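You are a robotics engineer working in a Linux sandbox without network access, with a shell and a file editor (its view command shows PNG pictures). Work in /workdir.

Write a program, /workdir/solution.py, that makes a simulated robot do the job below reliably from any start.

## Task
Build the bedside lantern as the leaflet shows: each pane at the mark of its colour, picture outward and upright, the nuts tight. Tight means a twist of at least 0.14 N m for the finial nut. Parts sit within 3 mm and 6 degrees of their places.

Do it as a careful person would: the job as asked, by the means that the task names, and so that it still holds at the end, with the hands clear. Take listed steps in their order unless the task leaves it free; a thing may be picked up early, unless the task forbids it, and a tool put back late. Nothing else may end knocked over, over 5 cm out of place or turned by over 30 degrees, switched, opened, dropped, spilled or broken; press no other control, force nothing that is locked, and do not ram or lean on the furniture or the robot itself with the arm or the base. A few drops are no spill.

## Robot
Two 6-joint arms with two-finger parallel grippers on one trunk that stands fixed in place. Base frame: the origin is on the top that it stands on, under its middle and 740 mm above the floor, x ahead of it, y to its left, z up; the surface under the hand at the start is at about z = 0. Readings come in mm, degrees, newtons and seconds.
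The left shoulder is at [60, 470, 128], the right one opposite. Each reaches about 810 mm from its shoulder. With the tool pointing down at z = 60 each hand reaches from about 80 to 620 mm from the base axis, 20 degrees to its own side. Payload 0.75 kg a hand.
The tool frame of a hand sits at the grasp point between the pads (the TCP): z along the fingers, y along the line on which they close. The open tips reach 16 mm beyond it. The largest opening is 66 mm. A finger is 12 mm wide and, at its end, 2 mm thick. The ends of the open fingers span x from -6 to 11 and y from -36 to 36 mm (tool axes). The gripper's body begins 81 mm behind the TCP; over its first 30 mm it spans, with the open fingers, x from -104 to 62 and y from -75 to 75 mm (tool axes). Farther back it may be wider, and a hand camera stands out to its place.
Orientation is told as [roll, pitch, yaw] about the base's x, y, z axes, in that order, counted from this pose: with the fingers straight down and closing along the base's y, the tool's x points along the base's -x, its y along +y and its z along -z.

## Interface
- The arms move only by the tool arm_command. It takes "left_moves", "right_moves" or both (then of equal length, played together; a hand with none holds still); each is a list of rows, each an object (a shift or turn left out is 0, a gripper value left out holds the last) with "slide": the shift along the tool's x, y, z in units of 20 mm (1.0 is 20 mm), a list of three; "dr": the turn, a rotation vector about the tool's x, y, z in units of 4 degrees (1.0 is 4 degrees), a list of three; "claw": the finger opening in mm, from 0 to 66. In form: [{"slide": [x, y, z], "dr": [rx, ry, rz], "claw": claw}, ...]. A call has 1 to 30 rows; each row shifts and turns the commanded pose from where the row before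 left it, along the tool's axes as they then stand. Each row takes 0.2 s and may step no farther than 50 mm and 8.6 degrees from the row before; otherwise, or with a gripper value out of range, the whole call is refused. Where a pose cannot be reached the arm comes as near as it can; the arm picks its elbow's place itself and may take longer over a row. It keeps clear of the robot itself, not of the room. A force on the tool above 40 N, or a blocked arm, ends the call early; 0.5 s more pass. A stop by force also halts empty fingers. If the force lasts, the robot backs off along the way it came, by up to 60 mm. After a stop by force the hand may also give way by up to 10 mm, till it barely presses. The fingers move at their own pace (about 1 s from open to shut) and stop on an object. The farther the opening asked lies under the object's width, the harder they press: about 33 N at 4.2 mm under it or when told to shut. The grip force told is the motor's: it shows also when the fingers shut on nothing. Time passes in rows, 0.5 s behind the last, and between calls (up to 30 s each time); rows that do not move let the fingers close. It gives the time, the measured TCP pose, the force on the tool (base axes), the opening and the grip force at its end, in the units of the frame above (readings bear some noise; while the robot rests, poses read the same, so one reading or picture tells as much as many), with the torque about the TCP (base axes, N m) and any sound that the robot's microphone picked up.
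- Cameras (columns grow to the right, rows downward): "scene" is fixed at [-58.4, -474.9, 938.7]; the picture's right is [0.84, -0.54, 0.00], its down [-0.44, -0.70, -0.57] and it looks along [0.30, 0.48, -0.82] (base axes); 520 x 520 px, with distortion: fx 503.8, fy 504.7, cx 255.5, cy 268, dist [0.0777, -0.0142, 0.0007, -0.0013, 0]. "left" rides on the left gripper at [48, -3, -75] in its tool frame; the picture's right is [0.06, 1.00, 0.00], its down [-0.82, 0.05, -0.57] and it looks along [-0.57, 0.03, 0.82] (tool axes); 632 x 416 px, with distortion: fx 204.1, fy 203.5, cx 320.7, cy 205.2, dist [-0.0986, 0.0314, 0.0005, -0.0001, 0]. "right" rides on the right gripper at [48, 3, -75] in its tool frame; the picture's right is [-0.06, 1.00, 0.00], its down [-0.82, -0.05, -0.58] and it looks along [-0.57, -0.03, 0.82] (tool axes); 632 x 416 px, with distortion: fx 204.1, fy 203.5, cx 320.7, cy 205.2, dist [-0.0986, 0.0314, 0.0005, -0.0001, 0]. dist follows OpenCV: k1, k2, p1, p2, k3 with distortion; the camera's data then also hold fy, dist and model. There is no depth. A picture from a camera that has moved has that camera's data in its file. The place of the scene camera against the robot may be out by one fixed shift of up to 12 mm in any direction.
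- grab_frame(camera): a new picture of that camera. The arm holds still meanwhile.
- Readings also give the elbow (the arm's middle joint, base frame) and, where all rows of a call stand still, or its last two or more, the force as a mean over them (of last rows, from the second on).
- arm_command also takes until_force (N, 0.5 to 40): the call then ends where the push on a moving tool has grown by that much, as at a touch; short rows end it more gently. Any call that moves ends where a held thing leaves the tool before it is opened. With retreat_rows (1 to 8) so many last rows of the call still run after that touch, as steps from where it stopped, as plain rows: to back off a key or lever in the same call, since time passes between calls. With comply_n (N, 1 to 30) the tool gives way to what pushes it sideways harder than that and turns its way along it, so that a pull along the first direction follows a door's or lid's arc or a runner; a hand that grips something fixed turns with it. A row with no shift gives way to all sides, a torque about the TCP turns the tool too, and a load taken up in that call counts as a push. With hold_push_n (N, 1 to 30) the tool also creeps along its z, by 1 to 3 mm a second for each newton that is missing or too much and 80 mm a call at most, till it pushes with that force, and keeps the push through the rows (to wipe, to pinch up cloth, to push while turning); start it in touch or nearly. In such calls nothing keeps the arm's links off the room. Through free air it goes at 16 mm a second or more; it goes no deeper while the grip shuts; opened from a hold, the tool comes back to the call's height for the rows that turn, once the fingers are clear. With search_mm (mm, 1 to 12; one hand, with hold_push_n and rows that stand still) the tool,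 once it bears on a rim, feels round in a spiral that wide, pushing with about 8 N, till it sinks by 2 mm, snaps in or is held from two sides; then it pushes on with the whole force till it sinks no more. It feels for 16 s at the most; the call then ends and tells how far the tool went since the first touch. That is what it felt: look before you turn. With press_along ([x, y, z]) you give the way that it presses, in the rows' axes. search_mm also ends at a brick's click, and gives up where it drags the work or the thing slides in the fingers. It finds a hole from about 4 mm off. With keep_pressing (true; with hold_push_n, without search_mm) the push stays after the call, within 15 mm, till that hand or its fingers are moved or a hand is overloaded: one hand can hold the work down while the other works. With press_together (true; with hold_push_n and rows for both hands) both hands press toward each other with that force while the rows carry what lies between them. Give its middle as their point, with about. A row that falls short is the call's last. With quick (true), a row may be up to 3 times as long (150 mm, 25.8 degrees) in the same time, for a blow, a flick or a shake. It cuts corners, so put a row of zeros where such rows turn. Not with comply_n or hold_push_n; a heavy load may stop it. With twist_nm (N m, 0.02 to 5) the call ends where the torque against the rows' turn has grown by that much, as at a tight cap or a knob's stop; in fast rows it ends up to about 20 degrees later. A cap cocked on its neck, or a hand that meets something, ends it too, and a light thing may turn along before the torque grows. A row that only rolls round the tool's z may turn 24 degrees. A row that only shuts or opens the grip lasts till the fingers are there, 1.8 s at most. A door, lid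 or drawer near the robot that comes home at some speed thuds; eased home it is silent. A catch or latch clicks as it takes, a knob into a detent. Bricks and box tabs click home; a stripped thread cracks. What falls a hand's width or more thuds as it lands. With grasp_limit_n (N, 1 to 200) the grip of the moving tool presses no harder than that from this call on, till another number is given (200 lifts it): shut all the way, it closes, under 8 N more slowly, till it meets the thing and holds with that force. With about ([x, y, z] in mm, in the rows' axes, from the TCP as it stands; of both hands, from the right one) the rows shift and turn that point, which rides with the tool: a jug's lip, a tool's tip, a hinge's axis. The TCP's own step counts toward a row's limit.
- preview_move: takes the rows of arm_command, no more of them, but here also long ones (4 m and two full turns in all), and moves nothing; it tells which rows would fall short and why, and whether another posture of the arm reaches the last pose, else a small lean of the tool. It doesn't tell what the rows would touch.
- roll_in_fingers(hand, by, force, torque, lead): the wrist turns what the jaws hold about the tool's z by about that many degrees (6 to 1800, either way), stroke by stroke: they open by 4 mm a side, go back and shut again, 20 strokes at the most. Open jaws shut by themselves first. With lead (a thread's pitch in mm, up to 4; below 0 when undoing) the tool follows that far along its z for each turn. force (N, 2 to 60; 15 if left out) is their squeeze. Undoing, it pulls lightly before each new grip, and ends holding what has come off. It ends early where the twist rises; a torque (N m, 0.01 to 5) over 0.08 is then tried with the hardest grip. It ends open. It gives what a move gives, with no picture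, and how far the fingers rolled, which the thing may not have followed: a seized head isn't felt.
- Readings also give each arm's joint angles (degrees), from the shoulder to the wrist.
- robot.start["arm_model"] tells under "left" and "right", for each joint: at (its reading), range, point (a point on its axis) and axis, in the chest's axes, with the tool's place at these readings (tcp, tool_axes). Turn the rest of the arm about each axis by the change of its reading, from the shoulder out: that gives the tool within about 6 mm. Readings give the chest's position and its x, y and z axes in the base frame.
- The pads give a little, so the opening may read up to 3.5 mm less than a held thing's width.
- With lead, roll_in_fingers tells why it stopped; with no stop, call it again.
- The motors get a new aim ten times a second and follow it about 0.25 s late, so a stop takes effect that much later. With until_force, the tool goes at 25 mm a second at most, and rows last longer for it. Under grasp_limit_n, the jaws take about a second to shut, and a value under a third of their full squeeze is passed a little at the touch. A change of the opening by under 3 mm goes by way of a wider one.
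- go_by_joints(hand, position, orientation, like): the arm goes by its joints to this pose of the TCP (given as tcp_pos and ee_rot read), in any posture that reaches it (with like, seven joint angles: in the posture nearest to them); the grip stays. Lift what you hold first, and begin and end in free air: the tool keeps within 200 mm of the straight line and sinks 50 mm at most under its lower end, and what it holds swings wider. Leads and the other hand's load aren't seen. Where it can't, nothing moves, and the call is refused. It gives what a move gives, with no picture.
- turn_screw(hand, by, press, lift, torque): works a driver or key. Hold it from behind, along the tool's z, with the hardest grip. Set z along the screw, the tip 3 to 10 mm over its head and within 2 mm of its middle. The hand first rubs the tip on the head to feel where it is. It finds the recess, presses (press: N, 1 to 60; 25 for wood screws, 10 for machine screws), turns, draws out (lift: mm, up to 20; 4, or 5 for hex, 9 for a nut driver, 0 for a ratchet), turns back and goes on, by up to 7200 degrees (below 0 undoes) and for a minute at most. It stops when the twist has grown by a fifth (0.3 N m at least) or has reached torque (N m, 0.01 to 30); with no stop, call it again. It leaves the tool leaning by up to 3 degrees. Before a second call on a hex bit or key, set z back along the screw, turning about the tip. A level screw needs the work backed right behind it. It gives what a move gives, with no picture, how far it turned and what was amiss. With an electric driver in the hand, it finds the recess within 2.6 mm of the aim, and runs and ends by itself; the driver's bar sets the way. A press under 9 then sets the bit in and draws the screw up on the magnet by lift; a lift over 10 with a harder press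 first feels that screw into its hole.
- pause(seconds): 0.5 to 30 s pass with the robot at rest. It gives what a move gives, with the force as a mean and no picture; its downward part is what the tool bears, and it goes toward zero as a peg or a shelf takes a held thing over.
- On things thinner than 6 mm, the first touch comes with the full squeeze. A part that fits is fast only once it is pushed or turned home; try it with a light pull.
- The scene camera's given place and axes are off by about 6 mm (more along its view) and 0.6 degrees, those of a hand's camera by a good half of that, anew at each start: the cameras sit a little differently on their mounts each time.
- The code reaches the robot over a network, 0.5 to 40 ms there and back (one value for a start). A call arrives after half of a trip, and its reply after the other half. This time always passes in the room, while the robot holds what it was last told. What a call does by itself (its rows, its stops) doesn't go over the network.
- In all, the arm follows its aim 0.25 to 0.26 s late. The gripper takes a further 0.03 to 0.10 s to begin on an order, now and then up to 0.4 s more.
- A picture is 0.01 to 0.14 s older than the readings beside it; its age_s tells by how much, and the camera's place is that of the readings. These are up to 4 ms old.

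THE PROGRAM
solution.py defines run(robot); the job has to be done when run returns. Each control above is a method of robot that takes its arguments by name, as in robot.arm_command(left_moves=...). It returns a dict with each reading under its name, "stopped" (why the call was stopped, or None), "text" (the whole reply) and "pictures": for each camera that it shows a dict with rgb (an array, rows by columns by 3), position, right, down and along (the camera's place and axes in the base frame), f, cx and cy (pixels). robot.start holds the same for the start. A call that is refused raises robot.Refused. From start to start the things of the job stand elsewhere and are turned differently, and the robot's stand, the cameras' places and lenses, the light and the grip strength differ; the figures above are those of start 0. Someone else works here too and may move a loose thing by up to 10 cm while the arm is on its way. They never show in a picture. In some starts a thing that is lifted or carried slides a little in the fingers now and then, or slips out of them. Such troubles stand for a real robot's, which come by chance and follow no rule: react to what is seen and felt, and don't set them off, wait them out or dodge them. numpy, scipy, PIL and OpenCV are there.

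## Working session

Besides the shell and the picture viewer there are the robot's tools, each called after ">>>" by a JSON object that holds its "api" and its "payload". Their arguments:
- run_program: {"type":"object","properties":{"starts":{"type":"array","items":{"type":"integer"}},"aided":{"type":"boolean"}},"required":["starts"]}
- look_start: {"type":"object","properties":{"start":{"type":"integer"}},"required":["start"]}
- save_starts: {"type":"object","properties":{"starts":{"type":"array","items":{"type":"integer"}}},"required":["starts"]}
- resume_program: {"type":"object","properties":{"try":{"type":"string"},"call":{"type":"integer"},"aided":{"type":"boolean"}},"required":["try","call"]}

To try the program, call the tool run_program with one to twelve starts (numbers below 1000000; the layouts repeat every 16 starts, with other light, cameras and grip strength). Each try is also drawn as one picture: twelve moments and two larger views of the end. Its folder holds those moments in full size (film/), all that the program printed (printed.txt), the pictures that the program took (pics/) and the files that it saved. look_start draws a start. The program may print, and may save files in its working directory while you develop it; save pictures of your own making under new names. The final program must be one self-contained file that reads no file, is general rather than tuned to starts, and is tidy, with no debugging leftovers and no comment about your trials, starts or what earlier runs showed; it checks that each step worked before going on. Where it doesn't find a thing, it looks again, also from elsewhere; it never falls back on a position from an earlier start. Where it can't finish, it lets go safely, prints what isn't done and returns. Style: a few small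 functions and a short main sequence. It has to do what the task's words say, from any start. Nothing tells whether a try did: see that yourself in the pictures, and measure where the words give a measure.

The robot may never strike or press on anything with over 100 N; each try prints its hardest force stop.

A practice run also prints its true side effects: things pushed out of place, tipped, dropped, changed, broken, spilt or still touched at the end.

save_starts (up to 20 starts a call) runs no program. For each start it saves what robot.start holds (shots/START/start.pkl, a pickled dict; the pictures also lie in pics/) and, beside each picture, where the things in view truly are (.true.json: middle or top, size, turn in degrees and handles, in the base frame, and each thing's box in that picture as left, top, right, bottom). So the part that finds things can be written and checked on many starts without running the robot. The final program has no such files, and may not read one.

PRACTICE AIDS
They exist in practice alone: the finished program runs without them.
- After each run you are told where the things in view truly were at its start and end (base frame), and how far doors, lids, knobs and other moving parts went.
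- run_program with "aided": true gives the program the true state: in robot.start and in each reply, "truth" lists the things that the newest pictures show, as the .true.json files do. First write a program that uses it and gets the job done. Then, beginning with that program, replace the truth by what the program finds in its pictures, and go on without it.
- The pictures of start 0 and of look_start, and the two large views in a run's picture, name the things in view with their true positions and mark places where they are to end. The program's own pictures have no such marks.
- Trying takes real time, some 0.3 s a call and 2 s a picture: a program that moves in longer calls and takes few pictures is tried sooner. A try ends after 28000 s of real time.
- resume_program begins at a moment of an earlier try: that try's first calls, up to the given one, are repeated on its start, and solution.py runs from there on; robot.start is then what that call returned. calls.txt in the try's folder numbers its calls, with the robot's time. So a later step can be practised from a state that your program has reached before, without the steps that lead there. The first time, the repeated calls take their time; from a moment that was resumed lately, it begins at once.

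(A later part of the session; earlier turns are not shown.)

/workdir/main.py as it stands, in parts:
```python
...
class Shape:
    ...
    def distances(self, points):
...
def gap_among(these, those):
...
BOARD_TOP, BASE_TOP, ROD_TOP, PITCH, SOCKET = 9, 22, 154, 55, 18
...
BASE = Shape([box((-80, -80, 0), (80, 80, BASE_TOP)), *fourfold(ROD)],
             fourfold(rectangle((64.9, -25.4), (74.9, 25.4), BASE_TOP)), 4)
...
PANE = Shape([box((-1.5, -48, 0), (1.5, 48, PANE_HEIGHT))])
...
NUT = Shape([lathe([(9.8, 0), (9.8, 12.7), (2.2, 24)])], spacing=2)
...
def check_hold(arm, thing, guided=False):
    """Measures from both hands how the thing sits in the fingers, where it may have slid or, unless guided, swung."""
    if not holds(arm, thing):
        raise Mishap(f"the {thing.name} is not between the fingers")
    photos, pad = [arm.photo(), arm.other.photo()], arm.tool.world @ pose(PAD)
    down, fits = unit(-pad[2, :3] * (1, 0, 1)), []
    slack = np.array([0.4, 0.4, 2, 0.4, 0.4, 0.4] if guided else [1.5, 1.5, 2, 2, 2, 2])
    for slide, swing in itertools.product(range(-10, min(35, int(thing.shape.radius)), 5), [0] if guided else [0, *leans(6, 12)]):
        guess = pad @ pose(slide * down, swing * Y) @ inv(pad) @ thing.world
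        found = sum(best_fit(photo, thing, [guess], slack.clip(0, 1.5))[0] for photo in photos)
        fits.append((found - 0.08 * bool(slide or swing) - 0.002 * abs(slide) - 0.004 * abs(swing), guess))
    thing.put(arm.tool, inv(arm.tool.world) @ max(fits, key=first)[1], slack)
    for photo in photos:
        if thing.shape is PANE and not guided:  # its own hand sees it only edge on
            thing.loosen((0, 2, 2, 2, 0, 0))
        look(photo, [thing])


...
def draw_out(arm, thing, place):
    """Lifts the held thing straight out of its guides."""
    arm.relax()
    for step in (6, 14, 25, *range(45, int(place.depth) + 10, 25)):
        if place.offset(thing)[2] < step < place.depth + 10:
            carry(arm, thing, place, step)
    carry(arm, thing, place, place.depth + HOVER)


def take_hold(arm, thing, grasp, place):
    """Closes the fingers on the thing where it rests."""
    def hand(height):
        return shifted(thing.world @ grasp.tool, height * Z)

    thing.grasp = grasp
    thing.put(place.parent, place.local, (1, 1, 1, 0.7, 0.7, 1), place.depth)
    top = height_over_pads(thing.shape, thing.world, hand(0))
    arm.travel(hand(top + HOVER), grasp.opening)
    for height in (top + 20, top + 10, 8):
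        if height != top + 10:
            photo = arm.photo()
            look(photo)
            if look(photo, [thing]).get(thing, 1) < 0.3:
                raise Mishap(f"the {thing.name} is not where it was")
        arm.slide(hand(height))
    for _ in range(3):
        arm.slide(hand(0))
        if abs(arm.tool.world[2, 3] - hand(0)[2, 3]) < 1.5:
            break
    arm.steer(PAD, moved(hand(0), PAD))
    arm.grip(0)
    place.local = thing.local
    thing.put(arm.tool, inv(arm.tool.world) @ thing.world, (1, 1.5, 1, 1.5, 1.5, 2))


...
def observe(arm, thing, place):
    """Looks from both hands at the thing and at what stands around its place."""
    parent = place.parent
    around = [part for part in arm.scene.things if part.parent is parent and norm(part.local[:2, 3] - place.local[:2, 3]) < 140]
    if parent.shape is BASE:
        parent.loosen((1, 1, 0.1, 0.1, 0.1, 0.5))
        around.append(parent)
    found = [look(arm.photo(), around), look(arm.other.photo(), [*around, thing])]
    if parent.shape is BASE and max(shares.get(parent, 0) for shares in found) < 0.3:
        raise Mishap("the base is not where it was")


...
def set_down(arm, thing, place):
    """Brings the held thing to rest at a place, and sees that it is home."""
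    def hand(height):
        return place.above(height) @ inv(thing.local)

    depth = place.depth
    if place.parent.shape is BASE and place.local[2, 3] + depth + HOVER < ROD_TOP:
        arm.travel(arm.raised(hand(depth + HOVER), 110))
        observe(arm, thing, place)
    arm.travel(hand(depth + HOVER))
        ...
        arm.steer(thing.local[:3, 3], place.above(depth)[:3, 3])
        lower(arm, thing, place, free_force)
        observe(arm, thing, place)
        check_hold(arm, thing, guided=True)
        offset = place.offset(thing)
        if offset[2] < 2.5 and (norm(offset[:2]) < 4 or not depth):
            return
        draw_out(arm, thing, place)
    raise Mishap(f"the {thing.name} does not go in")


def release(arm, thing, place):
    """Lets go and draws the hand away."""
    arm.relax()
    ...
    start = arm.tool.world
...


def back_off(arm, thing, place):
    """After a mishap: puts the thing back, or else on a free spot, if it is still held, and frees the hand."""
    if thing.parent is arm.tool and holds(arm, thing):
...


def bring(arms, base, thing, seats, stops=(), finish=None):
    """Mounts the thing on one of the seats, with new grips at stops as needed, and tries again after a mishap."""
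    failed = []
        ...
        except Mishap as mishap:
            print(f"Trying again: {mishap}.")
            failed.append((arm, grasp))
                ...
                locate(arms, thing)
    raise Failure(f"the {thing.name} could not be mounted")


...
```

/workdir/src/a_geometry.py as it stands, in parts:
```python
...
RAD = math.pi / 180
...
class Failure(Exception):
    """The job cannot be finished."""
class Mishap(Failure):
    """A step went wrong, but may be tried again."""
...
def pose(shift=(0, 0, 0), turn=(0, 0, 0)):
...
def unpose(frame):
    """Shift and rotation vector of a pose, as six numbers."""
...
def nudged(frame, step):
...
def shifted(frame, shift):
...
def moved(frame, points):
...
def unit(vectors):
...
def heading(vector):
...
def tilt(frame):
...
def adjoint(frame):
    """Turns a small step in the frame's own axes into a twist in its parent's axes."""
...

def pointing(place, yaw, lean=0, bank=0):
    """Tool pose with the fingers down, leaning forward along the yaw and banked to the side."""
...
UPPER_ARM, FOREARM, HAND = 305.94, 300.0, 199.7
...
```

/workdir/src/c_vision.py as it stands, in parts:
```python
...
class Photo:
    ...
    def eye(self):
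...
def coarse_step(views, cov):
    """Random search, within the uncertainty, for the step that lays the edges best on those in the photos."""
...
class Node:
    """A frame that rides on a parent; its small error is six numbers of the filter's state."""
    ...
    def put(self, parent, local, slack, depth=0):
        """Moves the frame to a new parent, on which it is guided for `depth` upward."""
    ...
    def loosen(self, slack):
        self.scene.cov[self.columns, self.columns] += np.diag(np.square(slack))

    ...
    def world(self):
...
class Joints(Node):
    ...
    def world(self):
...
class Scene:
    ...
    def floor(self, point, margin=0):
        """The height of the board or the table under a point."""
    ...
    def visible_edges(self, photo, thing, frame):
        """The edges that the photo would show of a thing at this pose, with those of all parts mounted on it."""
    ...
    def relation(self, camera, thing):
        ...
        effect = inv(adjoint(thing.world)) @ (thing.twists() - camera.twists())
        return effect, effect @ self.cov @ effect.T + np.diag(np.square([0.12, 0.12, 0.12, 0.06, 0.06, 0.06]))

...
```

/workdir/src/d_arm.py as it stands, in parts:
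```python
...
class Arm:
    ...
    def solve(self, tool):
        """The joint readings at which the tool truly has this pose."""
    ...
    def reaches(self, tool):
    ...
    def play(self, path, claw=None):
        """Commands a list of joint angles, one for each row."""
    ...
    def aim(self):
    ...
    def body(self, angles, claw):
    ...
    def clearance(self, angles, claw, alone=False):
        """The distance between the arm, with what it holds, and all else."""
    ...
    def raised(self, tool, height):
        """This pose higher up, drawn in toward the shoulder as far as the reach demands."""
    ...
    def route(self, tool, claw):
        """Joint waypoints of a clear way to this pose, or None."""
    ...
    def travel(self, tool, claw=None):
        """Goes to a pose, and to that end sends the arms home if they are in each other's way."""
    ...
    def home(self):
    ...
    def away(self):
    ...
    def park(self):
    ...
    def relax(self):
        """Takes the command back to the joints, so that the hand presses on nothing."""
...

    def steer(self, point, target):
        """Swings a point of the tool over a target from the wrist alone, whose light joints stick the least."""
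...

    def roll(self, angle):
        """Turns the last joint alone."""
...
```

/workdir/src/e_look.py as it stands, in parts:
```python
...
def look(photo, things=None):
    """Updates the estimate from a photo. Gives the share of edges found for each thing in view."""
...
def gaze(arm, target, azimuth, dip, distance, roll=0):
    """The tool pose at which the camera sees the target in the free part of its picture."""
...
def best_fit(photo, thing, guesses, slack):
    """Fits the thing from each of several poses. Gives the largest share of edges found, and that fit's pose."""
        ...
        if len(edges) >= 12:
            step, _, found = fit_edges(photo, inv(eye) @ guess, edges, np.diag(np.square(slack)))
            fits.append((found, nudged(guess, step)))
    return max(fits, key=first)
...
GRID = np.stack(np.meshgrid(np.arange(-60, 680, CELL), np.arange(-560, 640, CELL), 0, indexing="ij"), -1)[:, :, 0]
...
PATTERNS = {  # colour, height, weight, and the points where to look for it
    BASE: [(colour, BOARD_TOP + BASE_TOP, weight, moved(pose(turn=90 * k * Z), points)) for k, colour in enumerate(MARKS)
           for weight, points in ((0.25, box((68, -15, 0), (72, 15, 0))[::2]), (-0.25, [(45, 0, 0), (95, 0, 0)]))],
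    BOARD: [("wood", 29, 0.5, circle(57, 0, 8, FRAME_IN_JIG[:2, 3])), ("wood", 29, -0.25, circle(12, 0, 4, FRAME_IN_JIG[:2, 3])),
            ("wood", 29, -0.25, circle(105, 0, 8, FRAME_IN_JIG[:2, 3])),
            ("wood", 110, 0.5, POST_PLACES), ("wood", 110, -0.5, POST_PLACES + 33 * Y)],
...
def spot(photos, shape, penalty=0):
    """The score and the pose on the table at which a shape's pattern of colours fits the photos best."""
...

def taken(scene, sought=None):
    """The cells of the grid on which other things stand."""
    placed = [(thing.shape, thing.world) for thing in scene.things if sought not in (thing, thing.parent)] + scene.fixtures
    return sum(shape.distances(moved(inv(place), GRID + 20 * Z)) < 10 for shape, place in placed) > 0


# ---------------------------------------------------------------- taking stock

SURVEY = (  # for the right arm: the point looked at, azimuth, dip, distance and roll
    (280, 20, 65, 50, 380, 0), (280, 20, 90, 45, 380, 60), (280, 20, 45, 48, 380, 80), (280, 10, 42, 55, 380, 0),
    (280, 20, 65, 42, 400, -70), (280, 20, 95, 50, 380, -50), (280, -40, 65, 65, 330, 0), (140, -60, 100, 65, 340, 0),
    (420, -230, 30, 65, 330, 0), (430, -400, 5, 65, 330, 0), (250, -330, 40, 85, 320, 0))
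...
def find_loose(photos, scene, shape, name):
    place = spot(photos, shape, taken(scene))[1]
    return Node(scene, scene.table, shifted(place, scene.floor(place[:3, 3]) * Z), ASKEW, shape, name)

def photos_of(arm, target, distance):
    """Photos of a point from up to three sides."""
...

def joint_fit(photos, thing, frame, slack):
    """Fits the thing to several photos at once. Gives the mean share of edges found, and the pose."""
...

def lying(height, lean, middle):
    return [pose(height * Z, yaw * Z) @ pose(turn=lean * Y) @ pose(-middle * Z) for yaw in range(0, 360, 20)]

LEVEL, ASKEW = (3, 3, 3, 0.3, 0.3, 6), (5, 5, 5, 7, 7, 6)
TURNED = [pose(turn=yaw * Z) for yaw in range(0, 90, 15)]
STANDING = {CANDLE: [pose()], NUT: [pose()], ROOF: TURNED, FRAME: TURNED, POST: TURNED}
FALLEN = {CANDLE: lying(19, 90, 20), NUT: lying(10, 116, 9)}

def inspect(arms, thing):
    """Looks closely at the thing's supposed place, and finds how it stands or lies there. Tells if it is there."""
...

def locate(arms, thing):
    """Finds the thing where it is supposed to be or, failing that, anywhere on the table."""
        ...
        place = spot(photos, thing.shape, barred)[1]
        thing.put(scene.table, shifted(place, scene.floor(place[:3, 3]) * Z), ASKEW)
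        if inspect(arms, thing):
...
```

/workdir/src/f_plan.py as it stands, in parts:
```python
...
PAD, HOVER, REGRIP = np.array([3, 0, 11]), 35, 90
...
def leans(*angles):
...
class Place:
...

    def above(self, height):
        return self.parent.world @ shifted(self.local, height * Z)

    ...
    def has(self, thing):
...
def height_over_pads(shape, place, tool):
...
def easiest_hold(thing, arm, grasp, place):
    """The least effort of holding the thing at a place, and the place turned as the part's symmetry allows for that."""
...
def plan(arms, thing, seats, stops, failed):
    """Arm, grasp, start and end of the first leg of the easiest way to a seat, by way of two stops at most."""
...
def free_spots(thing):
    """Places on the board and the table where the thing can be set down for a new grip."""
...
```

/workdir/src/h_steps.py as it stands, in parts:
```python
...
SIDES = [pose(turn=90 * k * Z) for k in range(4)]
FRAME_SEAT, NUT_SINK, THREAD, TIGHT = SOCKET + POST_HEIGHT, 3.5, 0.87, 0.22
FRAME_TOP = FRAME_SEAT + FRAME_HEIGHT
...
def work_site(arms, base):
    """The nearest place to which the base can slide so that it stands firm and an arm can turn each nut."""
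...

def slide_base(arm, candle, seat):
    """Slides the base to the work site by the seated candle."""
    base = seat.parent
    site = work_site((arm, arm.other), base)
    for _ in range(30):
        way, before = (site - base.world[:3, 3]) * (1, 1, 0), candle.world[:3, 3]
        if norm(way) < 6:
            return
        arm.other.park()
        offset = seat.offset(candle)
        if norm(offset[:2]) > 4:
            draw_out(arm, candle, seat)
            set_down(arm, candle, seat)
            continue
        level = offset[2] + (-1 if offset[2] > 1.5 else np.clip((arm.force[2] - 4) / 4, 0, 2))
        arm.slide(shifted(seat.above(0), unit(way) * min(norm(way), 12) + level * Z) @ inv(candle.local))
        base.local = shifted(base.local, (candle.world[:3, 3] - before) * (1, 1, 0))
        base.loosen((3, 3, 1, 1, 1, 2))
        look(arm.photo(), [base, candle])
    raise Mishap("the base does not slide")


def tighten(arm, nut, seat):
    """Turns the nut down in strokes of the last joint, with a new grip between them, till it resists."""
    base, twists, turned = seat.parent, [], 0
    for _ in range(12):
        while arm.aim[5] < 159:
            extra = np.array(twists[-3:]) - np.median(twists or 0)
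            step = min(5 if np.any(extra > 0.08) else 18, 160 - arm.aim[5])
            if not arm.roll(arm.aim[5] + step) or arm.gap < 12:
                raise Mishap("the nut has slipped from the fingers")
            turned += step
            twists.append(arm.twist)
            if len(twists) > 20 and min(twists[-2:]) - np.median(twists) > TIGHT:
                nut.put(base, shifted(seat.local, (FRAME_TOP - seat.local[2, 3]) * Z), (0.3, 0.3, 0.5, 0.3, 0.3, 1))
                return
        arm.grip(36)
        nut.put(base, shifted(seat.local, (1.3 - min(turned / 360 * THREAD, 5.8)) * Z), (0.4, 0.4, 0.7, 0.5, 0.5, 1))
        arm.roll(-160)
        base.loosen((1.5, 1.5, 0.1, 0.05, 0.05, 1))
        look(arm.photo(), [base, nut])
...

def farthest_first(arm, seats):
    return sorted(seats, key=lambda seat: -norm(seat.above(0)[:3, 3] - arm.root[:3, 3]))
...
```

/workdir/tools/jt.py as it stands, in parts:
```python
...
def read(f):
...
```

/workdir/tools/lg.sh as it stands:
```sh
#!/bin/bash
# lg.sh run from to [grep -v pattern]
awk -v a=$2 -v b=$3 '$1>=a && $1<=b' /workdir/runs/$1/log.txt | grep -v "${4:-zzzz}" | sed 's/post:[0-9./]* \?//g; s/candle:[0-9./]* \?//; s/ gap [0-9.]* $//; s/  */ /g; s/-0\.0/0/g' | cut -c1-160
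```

```bash
cd /workdir/runs; grep -B4 -A14 'MISHAP in take_hold the blue' 039_start3/log.txt | grep -v 'look . blue' | sed 's/post:[0-9./]* \?//g' | cut -c1-140 | grep -v 'look . $' | head -14;  ../tools/lg.sh 039_start13 56 215 'look\|carry \(26\|18\|12\|8\|6\|39\) ' | head -50
```

```text
1332  look l base:0.53/0.6 blue:0.42/2.6 top frame:0.91/0.6 roof:0.61/2.9
1335 MISHAP in take_hold the blue pane is not where it was
1339 RELEASE l t 1228.0 gap 18.9 [442.7 168.6 162.8] [98.2 170.2 8.6 4.0 0.4 179.6] true[442 170 66]y-90.0t4 d[1 -2 0]
1339 BACK_OFF l t 1228.0 gap 18.9 [442.7 168.6 162.8] [98.2 170.2 8.6 4.0 0.4 179.6] true[442 170 66]y-90.0t4 d[1 -2 0]
1345  look l base:0.64/1.0
1345  look l base:0.71/1.7
1345  look l base:0.72/0.6
1345 INSPECT base True [252.6 15.4 8.7] tilt 0 true[257 15 86]y-88.0t0 d[4 -0 0]
1351 INSPECT blue pane True [441.7 171.7 9.0] tilt 4 true[442 170 66]y-90.0t4 d[5 -1 -0]
1351 PLAN blue pane [442 172 9] left lean 10.0 effort [0, 7] to [250 70 31] last 0.7 s
56 INSPECT candle True [400.6 -49.1 8.4] tilt 0 true[411 -52 38]y-98.0t0 d[10 -3 1]
56 PLAN candle [401 -49 8] right lean 0 effort [9, 0] to [166 -5 25] last 1.0 s
64 TAKE_HOLD r t 96.5 gap 36.3 [403.5 -50.6 36.7] [0.3 -0.2 -0.9 -0.2 0 0.1] true[411 -52 38]y-98.0t0 d[10 -3 0]
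67 carry 35 -> 35.0 [-0.3 0.9 0 0 0.1 0.0] F [0 0 -5]
69 CHECK_HOLD r t 100.0 gap 36.3 [404.2 -50.2 71.5] [0.7 0.1 -1.9 0.3 -0.1 -0.3] true[411 -51 73]y-98.0t0 d[10 -3 -0]
74 WATCH l t 113.3 gap 66.0 [11.0 156.2 164.1]
78 CHECK_HOLD r t 109.7 gap 36.3 [157.9 -4.2 91.2] [0.9 0.0 -2.0 0.2 -0.1 -0.6] true[172 -7 92]y101.0t3 d[11 -1 -1]
92 carry 3 -> 4.4 [-0.4 -0.2 1.4 -0.2 0.0 -0.1] F [1 2 1]
93 carry 2 -> 3.3 [-0.2 -0.7 1.3 -0.2 0.0 -0.1] F [-0 2 3]
94 carry 0 -> 1.7 [0.0 -0.4 1.7 -0.2 0.0 0.0] F [-1 -7 6]
95 carry -2 -> 1.7 [0.1 -0.6 3.7 -0.2 -0.1 0.1] F [-1 0 13]
99 CHECK_HOLD r t 124.9 gap 36.3 [161.4 -3.8 53.2] [1.0 -0.1 -2.4 -0.1 -0.4 -0.4] true[176 -6 54]y101.0t3 d[11 -1 -2]
99 SET_DOWN r t 124.9 gap 36.3 [161.4 -3.8 53.2] [1.0 -0.1 -2.4 -0.1 -0.4 -0.4] true[176 -6 54]y101.0t3 d[11 -1 -2]
123 STOPPED right stopped in row 2 (right hand): the arm was blocked (hand on something outside); the commanded pose is now the measured one
139 STOPPED right stopped in row 2 (right hand): the arm was blocked (hand on something outside); the commanded pose is now the measured one
154 go_by_joints right None clock 159.6
159 WATCH l t 166.8 gap 66.0 [54.7 172.8 160.2]
163 CHECK_HOLD r t 163.4 gap 36.3 [205.4 11.9 89.9] [0.7 -0.2 -2.3 -0.5 -3.3 0.2] true[220 9 91]y114.0t2 d[11 -2 -1]
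174 carry 3 -> 4.3 [0.2 0.4 1.3 0.2 -0.2 0.3] F [2 2 3]
175 carry 2 -> 3.4 [-0.3 -1.9 1.4 -0.4 -0.1 -0.2] F [2 4 11]
176 carry 0 -> 3.3 [-0.3 -2.0 3.3 -0.7 -0.1 -0.1] F [4 11 13]
180 CHECK_HOLD r t 175.2 gap 36.3 [207.2 18.8 57.4] [1.2 0.0 -2.9 -0.5 -3.6 0.3] true[222 16 59]y114.0t1 d[11 -2 -1]
187 CHECK_HOLD r t 179.0 gap 36.3 [205.4 18.3 91.6] [1.0 0.1 -2.4 0.2 -4.1 0.3] true[219 16 93]y114.0t1 d[10 -2 -1]
201 carry 3 -> 5.4 [0.1 -2.0 2.4 -0.4 0.2 0.0] F [2 7 -0]
202 carry 3 -> 4.5 [0.6 -1.5 1.5 -0.4 -0.1 0.2] F [2 10 4]
203 carry 2 -> 4.4 [0.6 -1.5 2.4 -0.4 -0.1 0.2] F [2 6 10]
204 carry 2 -> 4.3 [0.7 -1.5 2.3 -0.5 0.1 -0.2] F [-1 4 10]
205 carry 2 -> 4.3 [0.7 -1.5 2.3 -0.5 0.1 -0.2] F [1 4 11]
206 carry 2 -> 4.2 [0.3 -0.5 2.2 -0.3 0.1 0.0] F [-1 2 11]
207 carry 2 -> 4.2 [0.3 -0.4 2.2 -0.3 0.0 0.0] F [0 5 15]
211 CHECK_HOLD r t 193.3 gap 36.3 [210.8 16.6 57.3] [1.1 0.1 -2.7 0.1 -4.4 0.3] true[225 15 59]y114.0t2 d[10 -1 -1]
```

```bash
cd /workdir/runs; awk '$1>=100 && $1<=153' 039_start13/joints.txt | sed 's/ d \[.*lead/ lead/; s/ M \[.*gap/ gap/' | cut -c1-150 | head -34; grep SITE 039_start13/log.txt;  python3 ../tools/m.py /tmp/s.png 2 0.7 039_start3/o1332l.jpg 039_start13/o0125r.jpg 2>&1 | tail -1; ls 039_start13/o01[0-5]*| head -30 | tr '\n' ' ' | sed 's/039_start13.//g'
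```

```text
100 l 13 128.6 lead [0.60 -0.37 -0.98 -0.31 0.29 0.48] q [-59 -28 102 -1 102 1] p [134.7 344.4 280.1] F [-1 0 -4] gap 66.0 0.1
101 r 3 129.7 lead [-1.24 0.03 -0.85 -0.44 -0.74 -0.60] q [78 40 71 -3 67 -82] p [161.5 -3.0 53.4] F [-7 -16 6] gap 36.0 28.7
103 r 3 130.9 lead [-2.06 -0.11 -0.68 -0.87 -1.15 -0.19] q [78 40 71 -3 67 -83] p [165.1 -0.5 53.6] F [-7 -9 7] gap 36.0 28.7
105 r 2 132.0 lead [-1.83 0.09 -0.92 -0.89 0.13 0.07] q [76 41 70 -3 66 -83] p [178.5 1.7 54.9] F [-6 -9 4] gap 36.0 29.0
107 r 2 133.1 lead [-2.94 0.28 -1.20 -1.07 -0.40 0.84] q [76 42 67 -2 69 -79] p [179.3 3.4 54.2] F [-10 -11 7] gap 36.3 28.9
109 r 2 134.1 lead [-2.41 -0.21 -0.46 -0.66 -0.09 0.24] q [74 43 65 -1 70 -79] p [197.7 6.1 54.5] F [-8 -7 2] gap 36.0 29.0
111 r 2 135.1 lead [-3.30 -0.05 -0.71 -1.24 -0.29 -0.34] q [73 44 64 -0 71 -81] p [199.2 6.9 54.7] F [-12 -11 6] gap 36.0 28.7
113 r 2 136.1 lead [-3.06 -0.27 -0.51 -1.46 -0.25 0.50] q [72 44 63 -1 71 -82] p [212.2 6.4 54.3] F [-9 -6 1] gap 36.0 28.9
115 r 2 137.1 lead [-4.01 0.01 -1.00 -1.47 -0.21 0.42] q [72 45 63 -1 71 -83] p [214.0 6.3 54.3] F [-12 -7 2] gap 36.0 28.8
117 r 2 138.1 lead [-4.90 -0.15 -0.69 -1.62 -0.54 2.45] q [71 45 62 -1 72 -85] p [216.6 8.0 54.5] F [-13 -7 4] gap 36.0 28.5
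119 r 2 139.1 lead [-5.87 -0.06 -0.86 -2.14 -0.63 4.06] q [71 45 62 -0 72 -85] p [217.2 8.5 54.5] F [-16 -11 5] gap 36.0 28.8
121 r 2 140.1 lead [-6.71 -0.03 -0.85 -2.76 -0.73 5.53] q [71 45 62 -0 72 -85] p [218.6 9.1 55.0] F [-19 -12 6] gap 36.3 28.8
123 r 2 141.4 lead [0.00 0.00 0.00 0.00 0.00 0.00] q [71 45 61 -0 72 -85] p [218.9 10.2 55.4] F [-0 -2 0] gap 36.3 28.6 stopped in row 2 (right hand):
125 r 2 142.5 lead [-0.93 0.20 -0.13 -0.73 -0.02 1.49] q [71 45 61 -0 72 -85] p [218.9 10.1 55.4] F [-2 2 2] gap 36.3 28.9
127 r 2 143.5 lead [-1.84 0.39 -0.25 -1.45 -0.13 2.88] q [71 45 61 -0 72 -85] p [219.0 9.9 55.4] F [-5 -3 2] gap 36.3 28.8
129 r 2 144.5 lead [-2.80 0.56 -0.33 -2.05 -0.24 4.24] q [71 45 61 -0 72 -85] p [219.0 9.8 55.4] F [-7 -1 4] gap 36.3 28.8
131 r 2 145.5 lead [-3.80 0.70 -0.33 -2.54 -0.39 5.11] q [71 45 61 -0 72 -84] p [219.0 9.8 55.6] F [-12 -10 4] gap 36.3 28.9
133 r 2 146.5 lead [-4.81 0.77 0.12 -3.04 -0.63 5.22] q [71 45 61 -0 72 -84] p [219.0 9.9 55.8] F [-12 -3 9] gap 36.3 28.7
135 r 2 147.5 lead [-5.78 0.86 0.49 -3.55 -0.80 5.29] q [71 45 61 -0 72 -83] p [219.1 9.8 55.8] F [-11 8 16] gap 36.3 28.5
137 r 2 148.5 lead [-6.77 1.22 0.35 -4.00 -0.53 4.98] q [71 45 62 -0 71 -83] p [219.1 9.6 56.2] F [-13 10 16] gap 36.3 29.0
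139 r 2 149.8 lead [0.00 0.00 0.00 0.00 0.00 0.00] q [71 45 61 -1 72 -83] p [219.7 9.8 56.3] F [0 -1 2] gap 36.3 28.9 stopped in row 2 (right hand): t
141 r 2 150.8 lead [-0.92 0.10 0.03 -0.60 -0.15 0.06] q [71 45 61 -0 72 -83] p [219.9 9.6 56.3] F [-0 4 1] gap 36.3 28.9
143 r 2 151.8 lead [-1.83 0.23 0.13 -1.19 -0.28 0.34] q [71 45 62 -0 72 -84] p [220.0 9.4 56.2] F [-2 5 3] gap 36.3 28.2
145 r 2 152.8 lead [-2.80 0.32 0.40 -1.67 -0.44 0.46] q [71 45 62 -0 72 -84] p [220.1 9.3 56.1] F [-4 9 7] gap 36.3 28.7
147 r 2 153.9 lead [-3.69 0.59 0.35 -2.32 -0.18 0.58] q [71 45 62 -0 71 -84] p [220.3 9.1 56.2] F [-4 14 11] gap 36.3 28.9
149 r 2 154.8 lead [-4.66 0.77 -0.00 -2.89 0.17 0.60] q [71 45 62 -0 71 -84] p [220.3 9.0 56.2] F [-9 6 8] gap 36.3 29.4
151 r 6 156.6 lead [-0.03 -1.29 -0.39 0.04 -0.19 0.16] q [71 45 62 -0 71 -84] p [220.2 9.3 56.7] F [1 2 -3] gap 36.3 29.2
152 r 2 157.6 lead [0.37 -1.17 0.03 0.00 0.19 0.26] q [71 43 63 -1 71 -82] p [221.2 6.7 66.2] F [4 12 -2] gap 36.3 28.9
153 r 4 158.9 lead [0.33 -1.02 -0.71 0.18 0.19 -0.10] q [71 42 59 -1 77 -82] p [217.9 7.5 94.3] F [-0 -0 -5] gap 36.3 29.2
SITE [247.0 2.4 7.4] from [167.0 -5.6 7.4 -4.6 -0.6 158.7]
SITE [227.2 6.8 8.1] from [219.2 6.8 8.1 -1.1 0.3 178.0]

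o0102r.jpg o0104r.jpg o0106r.jpg o0108r.jpg o0110r.jpg o0112r.jpg o0114r.jpg o0116r.jpg o0118r.jpg o0120r.jpg o0122r.jpg o0124r.jpg o0126r.jpg o0128r.jpg o0130r.jpg o0132r.jpg o0134r.jpg o0136r.jpg o0138r.jpg o0140r.jpg o0142r.jpg o0144r.jpg o0146r.jpg o0148r.jpg o0150r.jpg o0156r.jpg o0157l.jpg 
```

```bash
cd /workdir && cp -r src old/src7
cat > src/g_handle.py <<'E'
# ---------------------------------------------------------------- picking and placing

def holds(arm, thing):
    return abs(arm.gap + 1.2 - thing.grasp.width) < min(thing.grasp.width / 2, 4)


def check_hold(arm, thing, guided=False):
    """Measures from both hands how the thing sits in the fingers, where it may have slid or, unless guided, swung."""
    if not holds(arm, thing):
        raise Mishap(f"the {thing.name} is not between the fingers")
    photos, pad = [arm.photo(), arm.other.photo()], arm.tool.world @ pose(PAD)
    down, swing = unit(-pad[2, :3] * (1, 0, 1)), 6 * (thing.shape.radius > 40 and not guided)
    freedom = adjoint(inv(thing.world) @ pad) @ np.transpose([[*4 * down, 0, 0, 0], [0, 0, 0, *swing * Y]])

    def fit(slide, angle, cov):
        shares, frame = joint_fit(photos, thing, pad @ pose(slide * down, angle * Y) @ inv(pad) @ thing.world, cov)
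        return sum(share - 0.35 for share in shares) - 0.002 * (slide + abs(angle)), frame

    found, frame = max((fit(slide, angle, spread(SNUG) + freedom @ freedom.T)
                        for slide in (0, 12, 24) if slide < thing.shape.radius / 2 for angle in {0, *leans(2.5 * swing)}), key=first)
    if found > fit(0, 0, spread(SNUG))[0] + 0.15:
        thing.put(arm.tool, inv(arm.tool.world) @ frame, SNUG)
    thing.loosen(np.divide(SNUG, 2))
    look(photos[0], [thing])
    if thing.shape is PANE:  # its own hand sees it only edge on
        thing.loosen((0, swing / 6, 1, swing / 6, 0, 0))
    look(photos[1], [thing])


def take_hold(arm, thing, grasp, place):
    """Closes the fingers on the thing where it rests."""
    def hand(height):
        return shifted(thing.world @ grasp.tool, height * Z)

    thing.grasp = grasp
    thing.put(place.parent, place.local, (1, 1, 1, 0.7, 0.7, 1), place.depth)
    top = height_over_pads(thing.shape, thing.world, hand(0))
    arm.travel(hand(top + HOVER), grasp.opening)
    for height in (top + 20, top + 10, 8):
        if height != top + 10:
            photo = arm.photo()
            look(photo)
            if look(photo, [thing]).get(thing, 1) < 0.3:
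                raise Mishap(f"the {thing.name} is not where it was")
        arm.slide(hand(height))
    for _ in range(4):
        arm.steer(pose(PAD), hand(0) @ pose(PAD), 1)
        if (height := arm.tool.world[2, 3] - hand(0)[2, 3]) < 1.2:
            break
        arm.shift(-height * Z)
    arm.grip(0)
    place.local = thing.local
    centred = unpose(inv(arm.tool.world) @ hand(0)) * (1, 0, 1, 0, 1, 0)
    thing.put(arm.tool, nudged(np.eye(4), centred) @ inv(grasp.tool), (0.8, 0.8, 0.8, 1, 1, 1))


def move_along(arm, thing, place, height):
    """Moves the held thing along its guides to a height over its place. Gives how far over that it stays."""
    arm.shift((height - place.offset(thing)[2]) * place.parent.world[:3, 2])
    return place.offset(thing)[2] - height


def draw_out(arm, thing, place, height=HOVER):
    """Lifts the held thing straight out of its guides."""
    arm.relax()
    while (rest := place.depth + height - place.offset(thing)[2]) > 6:
        if move_along(arm, thing, place, place.offset(thing)[2] + min(rest, 30)) < -22 or arm.reply["stopped"]:
            raise Mishap(f"the {thing.name} does not come free")


def watch(arm, thing, target, poses):
    """Brings the idle arm's camera to where it sees the held thing from the side, clear of the other arm's poses."""
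    busy = [part for tool in poses for part in arm.other.body(arm.other.solve(tool), 66)]
    across, best = heading(poses[0][:3, 1]), 30 if thing.shape is PANE else 70
    azimuths = (-45, -60, -30, -90, -120) if arm.side > 0 else (135, 120, 45, 60, 30, 90)
    azimuths = sorted(azimuths, key=lambda azimuth: abs(abs((azimuth - across + 90) % 180 - 90) - best) + 4 * azimuths.index(azimuth))
    for azimuth, distance, dip in itertools.product(azimuths, (220, 280, 340), (20, 35)):
        view = gaze(arm, target, azimuth, dip, distance)
        if (arm.reaches(view) and gap_among(arm.body(arm.solve(view), 66), busy) > 45
                and arm.clearance(arm.solve(view), 66) > 20 and arm.route(view, 66)):
            return arm.travel(view, 66)


def observe(arm, thing, place):
    """Looks from both hands at what stands around the thing's place."""
    parent = place.parent
    around = [part for part in arm.scene.things if part.parent is parent and norm(part.local[:2, 3] - place.local[:2, 3]) < 140]
    if parent.shape is BASE:
        parent.loosen((1, 1, 0.1, 0.1, 0.1, 0.5))
        around.append(parent)
    found = [look(arm.photo(), around), look(arm.other.photo(), [*around, thing])]
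    if parent.shape is BASE and max(shares.get(parent, 0) for shares in found) < 0.3:
        raise Mishap("the base is not where it was")


def lower(arm, thing, place, goal, free_force):
    """Lowers the held thing step by step to a height over its place. Tells if it got there without resistance."""
    lag, wiggled = 0, False
    while (height := place.offset(thing)[2]) > goal + 1:
        lag += move_along(arm, thing, place, max(goal - 1, height - np.clip(height / 2, 3, 22)))
        if lag > 16 or (lag > 3 and arm.force[2] > free_force + 5) or arm.reply["stopped"]:
            if wiggled or height < 2.5 or not place.depth:
                return False
            arm.wiggle()
            lag, wiggled = lag - height + place.offset(thing)[2], True
    return True


def insert(arm, thing, place, aside):
    """One try to lower the held thing into its guides, aiming a little aside. Tells if it is home."""
    depth, free_force = place.depth, 5
    observe(arm, thing, place)
    check_hold(arm, thing)
    for height in (22, 14, 8):
        if place.offset(thing)[2] > depth + height:
            arm.slide(place.above(depth + height) @ inv(thing.local))
            free_force = max(free_force, arm.force[2])
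    observe(arm, thing, place)
    for height in (3, -1.5):
        arm.steer(thing.local, place.above(depth, aside))
        move_along(arm, thing, place, depth + height)
    for goal in [depth - step for step in (5, 16) if depth - step > 8] + [-10]:
        free = lower(arm, thing, place, goal, free_force)
        observe(arm, thing, place)
        check_hold(arm, thing, guided=place.offset(thing)[2] < depth / 2)
        if not free or tilt(inv(place.above(0)) @ thing.world) > 3:
            break
    offset = abs(place.offset(thing))
    return offset[2] < 2.8 and norm(offset[:2]) < 4 if depth else offset[2] < 8


def set_down(arm, thing, place):
    """Brings the held thing to rest at a place, and sees that it is home."""
    def hand(height):
        return place.above(height) @ inv(thing.local)

    depth, aside = place.depth, np.zeros(3)
    if place.parent.shape is BASE and place.local[2, 3] + depth + HOVER < ROD_TOP:
        arm.travel(arm.raised(hand(depth + HOVER), 110))
        observe(arm, thing, place)
    arm.travel(hand(depth + HOVER))
    if depth:
        poses = [hand(height) @ pose(turn=roll * Z) for height in (0, depth / 2, depth + HOVER)
                 for roll in range(0, 360, 45 if thing.shape is NUT else 360)]
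        watch(arm.other, thing, place.above(depth + 15)[:3, 3], poses)
    for attempt in range(6):
        if attempt:
            aside = aside / 2 - place.offset(thing).clip(-0.6, 0.6) * (1, 1, 0)
            draw_out(arm, thing, place, 28)
        if insert(arm, thing, place, aside):
            return
    raise Mishap(f"the {thing.name} does not go in")


def release(arm, thing, place):
    """Lets go and draws the hand away."""
    arm.relax()
    arm.grip(thing.grasp.opening)
    if thing.parent is arm.tool:
        thing.put(place.parent, place.local, (0.5, 0.5, 1, 0.4, 0.4, 1.5), place.depth)
    start = arm.tool.world
    for height in (10, max(height_over_pads(thing.shape, thing.world, start), 0) + 30):
        arm.slide(shifted(start, height * Z))


def back_off(arm, thing, start, end):
    """After a mishap: puts the thing back, or else on a free spot, if it is still held, and frees the hand."""
    if thing.parent is arm.tool and holds(arm, thing):
        spots = sorted((easiest_hold(thing, arm, thing.grasp, spot) for spot in free_spots(thing)), key=first)
        for place in [start] + [spot for effort, spot in spots[:3] if effort < np.inf]:
            with contextlib.suppress(Mishap):
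                draw_out(arm, thing, end if norm(end.offset(thing)[:2]) < 30 else start)
                start = place
                set_down(arm, thing, place)
                break
    release(arm, thing, start)


def bring(arms, base, thing, seats, stops=(), finish=None):
    """Mounts the thing on one of the seats, with new grips at stops as needed, and tries again after a mishap."""
    failed = []
    for _ in range(8):
        loose = thing.parent is thing.scene.table
        if loose:
            locate(arms, thing)
        reached = [seat for seat in seats if seat.has(thing)]
        arm, grasp, start, end, last = plan(arms, thing, reached or seats, [*stops, *(free_spots(thing) if loose else ())], failed)
        try:
            arm.other.park()
            take_hold(arm, thing, grasp, start)
            if not reached:
                draw_out(arm, thing, start)
                check_hold(arm, thing)
                set_down(arm, thing, end)
            if last and finish:
                finish(arm, thing, end)
            release(arm, thing, end)
            if last:
                return end
        except Mishap as mishap:
            print(f"Trying again: {mishap}.")
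            failed.append((arm, grasp))
            back_off(arm, thing, start, end)
            locate(arms, base)
            if thing.parent is not thing.scene.table:
                locate(arms, thing)
    raise Failure(f"the {thing.name} could not be mounted")


E
python3 - <<'E'
def sub(p,*pairs):
    p='/workdir/src/'+p; s=open(p).read()
    for a,b in pairs:
        if isinstance(a,tuple): a=s[s.index(a[0]):s.index(a[1])]
        assert a in s,a
        s=s.replace(a,b)
    open(p,'w').write(s)
sub('a_geometry.py',('''def pointing(''','''def spread(slack):
    return np.diag(np.square(slack))


def pointing('''))
sub('c_vision.py',('+= np.diag(np.square(slack))','+= spread(slack)'),('np.diag(np.square([0.12, 0.12, 0.12, 0.06, 0.06, 0.06]))','spread([0.12, 0.12, 0.12, 0.06, 0.06, 0.06])'))
sub('d_arm.py',(('    def steer','    def roll'),'''    def shift(self, way):
        return self.slide(shifted(self.tool.world, way))

    def steer(self, local, target, tolerance=0.5):
        """Swings a frame that rides on the tool over a target from the wrist alone, whose light joints stick the least."""
        for _ in range(5):
            tool = self.tool.world
            frame, wrist = tool @ local, moved(tool, -HAND * Z)
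            error = np.r_[(target - frame)[:2, 3], 0, 0.8 * unpose(target @ inv(frame))[5]]
            effect = np.c_[np.cross(np.eye(3), frame[:3, 3] - wrist) * RAD * (1, 1, 0.3), 0.8 * Z].T
            turn = np.linalg.lstsq(effect, error)[0]
            if norm(effect @ turn) < tolerance:
                return
            self.slide(pose(wrist, turn) @ pose(-wrist) @ tool)

    def wiggle(self):
        """Small circles of the wrist, which free a part that has caught in its guides."""
        angles = np.arange(12) * math.pi / 3
        self.play([*self.aim + np.c_[np.zeros((12, 3)), np.sin(angles), np.cos(angles), 1.5 * np.sin(angles / 2)], self.aim])

'''))
sub('e_look.py',('np.diag(np.square(slack)))\n            fits','spread(slack))\n            fits'),
(('def joint_fit','def lying'),'''def joint_fit(photos, thing, frame, cov):
    """Fits the thing to several photos at once. Gives the share of edges found in each that shows it, and the pose."""
    for scale in (1, 0.6, 0.3):
        views = [(photo, inv(photo.eye) @ frame, thing.scene.visible_edges(photo, thing, frame)) for photo in photos]
        views = [view for view in views if len(view[2]) >= 12]
        if views:
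            frame = nudged(frame, coarse_step(views, cov * scale ** 2))
    return [best_fit(view[0], thing, [frame], (0.6, 0.6, 0.6, 0.3, 0.3, 0.3))[0] for view in views], frame


'''),
('LEVEL, ASKEW = (3, 3, 3, 0.3, 0.3, 6), (5, 5, 5, 7, 7, 6)','SNUG, LEVEL, ASKEW = (0.6, 0.6, 0.6, 0.5, 0.5, 0.5), (3, 3, 3, 0.3, 0.3, 6), (5, 5, 5, 7, 7, 6)'),
(('def taken','# ---------------------------------------------------------------- taking stock'),'''def taken(scene, sought=None):
    """The cells of the grid on which other things stand."""
    placed = [(thing.shape, thing.world) for thing in scene.things if sought not in (thing, thing.parent)] + scene.fixtures
    return sum(shape.distances(moved(inv(place), GRID + 20 * Z)) < (14 if shape is NUT else 10) for shape, place in placed) > 0


def on_floor(scene, place):
    return shifted(place, scene.floor(place[:3, 3]) * Z)


'''),
('''    place = spot(photos, shape, taken(scene))[1]
    return Node(scene, scene.table, shifted(place, scene.floor(place[:3, 3]) * Z), ASKEW, shape, name)''','''    return Node(scene, scene.table, on_floor(scene, spot(photos, shape, taken(scene))[1]), ASKEW, shape, name)'''),
(('def inspect','def locate'),'''def fit_at(photos, thing, guess):
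    """Tries the ways in which the thing may stand or lie at this place. Gives the best one's score, pose and slack."""
    shape, fits = thing.shape, []
    ground = pose((*moved(guess, shape.middle)[:2], moved(guess, shape.points)[:, 2].min()))
    standing = [ground @ attitude for attitude in STANDING.get(shape, ())]
    fallen = [ground @ attitude for attitude in FALLEN.get(shape, ())]
    others = [(other.shape, other.world) for other in thing.scene.things if other.shape is shape and other is not thing]
    for frames, slack, bonus in (([guess, *standing, *fallen], ASKEW, 0), (standing, LEVEL, 0.07)):
        for shares, frame in (joint_fit(photos, thing, frame, spread(slack)) for frame in frames):
            possible = len(shares) > 1 and gap_among([(shape, frame)], others) > -3
            fits.append((np.mean(shares) + bonus if possible else 0, frame, slack))
    return max(fits, key=first)


def inspect(arms, thing):
    """Looks closely at the thing's supposed place and around it, and finds how it stands or lies. Tells if it is there."""
    scene, middle = thing.scene, moved(thing.world, thing.shape.middle)
    arm = min(arms, key=lambda arm: norm(middle - arm.root[:3, 3]))
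    photos = photos_of(arm, middle, 150 + thing.shape.radius)
    found, frame, slack = fit_at(photos, thing, thing.world)
    if found < 0.85 and thing.shape in PATTERNS:
        barred = taken(scene, thing) | (norm((GRID - middle)[..., :2], axis=-1) > 130)
        spotted = fit_at(photos, thing, on_floor(scene, spot(photos, thing.shape, barred)[1]))
        if spotted[0] > found + 0.07:
            found, frame, slack = spotted
    if found < 0.52:
        return False
    if norm(frame[:3, 3] - thing.world[:3, 3]) > 7:
        thing.parent, thing.depth = scene.table, 0
    thing.put(thing.parent, inv(thing.parent.world) @ frame, np.divide(slack, 3), thing.depth)
    for photo in photos:
        look(photo, [thing])
    return True


'''),
('''        thing.put(scene.table, shifted(place, scene.floor(place[:3, 3]) * Z), ASKEW)''','''        thing.put(scene.table, on_floor(scene, place), ASKEW)'''))
sub('f_plan.py',('''    def above(self, height):
        return self.parent.world @ shifted(self.local, height * Z)''','''    def above(self, height, aside=0):
        return self.parent.world @ shifted(self.local, height * Z + aside)'''))
sub('h_steps.py',(('def slide_base','def farthest_first'),'''def slide_base(arm, candle, seat):
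    """Slides the base toward the work site by the seated candle, as far as it goes easily."""
    base, ways = seat.parent, []
    site = work_site((arm, arm.other), base)
    while (way := (site - base.world[:3, 3]) * (1, 1, 0)) @ way > 6 ** 2 and norm(seat.offset(candle)[:2]) < 4:
        ways.append(norm(way))
        if len(ways) > 4 and ways[-5] - ways[-1] < 8:
            break
        arm.other.park()
        before, height = candle.world[:3, 3], seat.offset(candle)[2]
        level = height + (-1 if height > 1.5 else np.clip((arm.force[2] - 4) / 4, 0, 2))
        arm.slide(shifted(seat.above(0), unit(way) * min(norm(way), 12) + level * Z) @ inv(candle.local))
        base.local = shifted(base.local, (candle.world[:3, 3] - before) * (1, 1, 0))
        base.loosen((3, 3, 1, 1, 1, 2))
        look(arm.photo(), [base, candle])
    if ways and norm(seat.offset(candle)) > 2.5:
        draw_out(arm, candle, seat)
        set_down(arm, candle, seat)


def hover_over(arm, seat):
    """Keeps the hand plumb over a nut, with the fingertips a little clear of the frame."""
    base = seat.parent
    for _ in range(5):
        tool = inv(base.world) @ arm.tool.world
        error, lean = FRAME_TOP + 21.5 - tool[2, 3], np.cross(tool[:3, 2], -Z) / RAD
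        if abs(error) < 2.3 and norm(lean) < 2:
            return
        arm.slide(base.world @ pose(tool[:3, 3] + 0.7 * error * Z, lean) @ pose(-tool[:3, 3]) @ tool)


def new_stroke(arm, nut, seat, thread):
    """Lets go of a nut that has this much thread left, winds the wrist back and takes the nut again."""
    base = seat.parent
    arm.grip(36)
    nut.put(base, shifted(seat.local, (FRAME_TOP + max(thread, 0) - seat.local[2, 3]) * Z), SNUG)
    hover_over(arm, seat)
    arm.roll(-160)
    base.loosen((1.5, 1.5, 0.1, 0.05, 0.05, 1))
    look(arm.photo(), [base, nut])
    hover_over(arm, seat)
    grip = arm.tool.world @ pose((1.5, 0, 10))
    arm.steer(pose((1.5, 0, 10)), shifted(grip, nut.world[:3, 3] - grip[:3, 3]), 0.8)
    arm.grip(0)
    if not holds(arm, nut):
        raise Mishap("the nut is not between the fingers")


def tighten(arm, nut, seat):
    """Turns the nut down in strokes of the last joint, quickly at first, then feeling for its resistance."""
    thread, twists = min(seat.offset(nut)[2] + seat.local[2, 3] - FRAME_TOP, 5.2), [0, 0, 0]
    arm.relax()
    for _ in range(12):
        extra = np.zeros(4)
        while arm.aim[5] < 159 and extra[-4:].mean() < TIGHT and sum(extra[-10:] > 0.12) < 8:
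            step = min(320 if thread > 2.2 else 5 if extra[-3:].max() > 0.08 else 15, 160 - arm.aim[5])
            if not arm.roll(arm.aim[5] + step) or not holds(arm, nut):
                break
            thread -= step / 360 * THREAD
            twists.append(arm.twist)
            extra = np.r_[extra, arm.twist - np.percentile(twists, 30)]
        else:
            if arm.aim[5] < 159 and thread < 1.5:
                nut.put(seat.parent, shifted(seat.local, (FRAME_TOP - seat.local[2, 3]) * Z), SNUG)
                return
        new_stroke(arm, nut, seat, thread)
    raise Mishap("a nut turns without getting tight")


'''),('0.87, 0.22','0.87, 0.185'))
E
./build.sh
```

```text
(no output)
```

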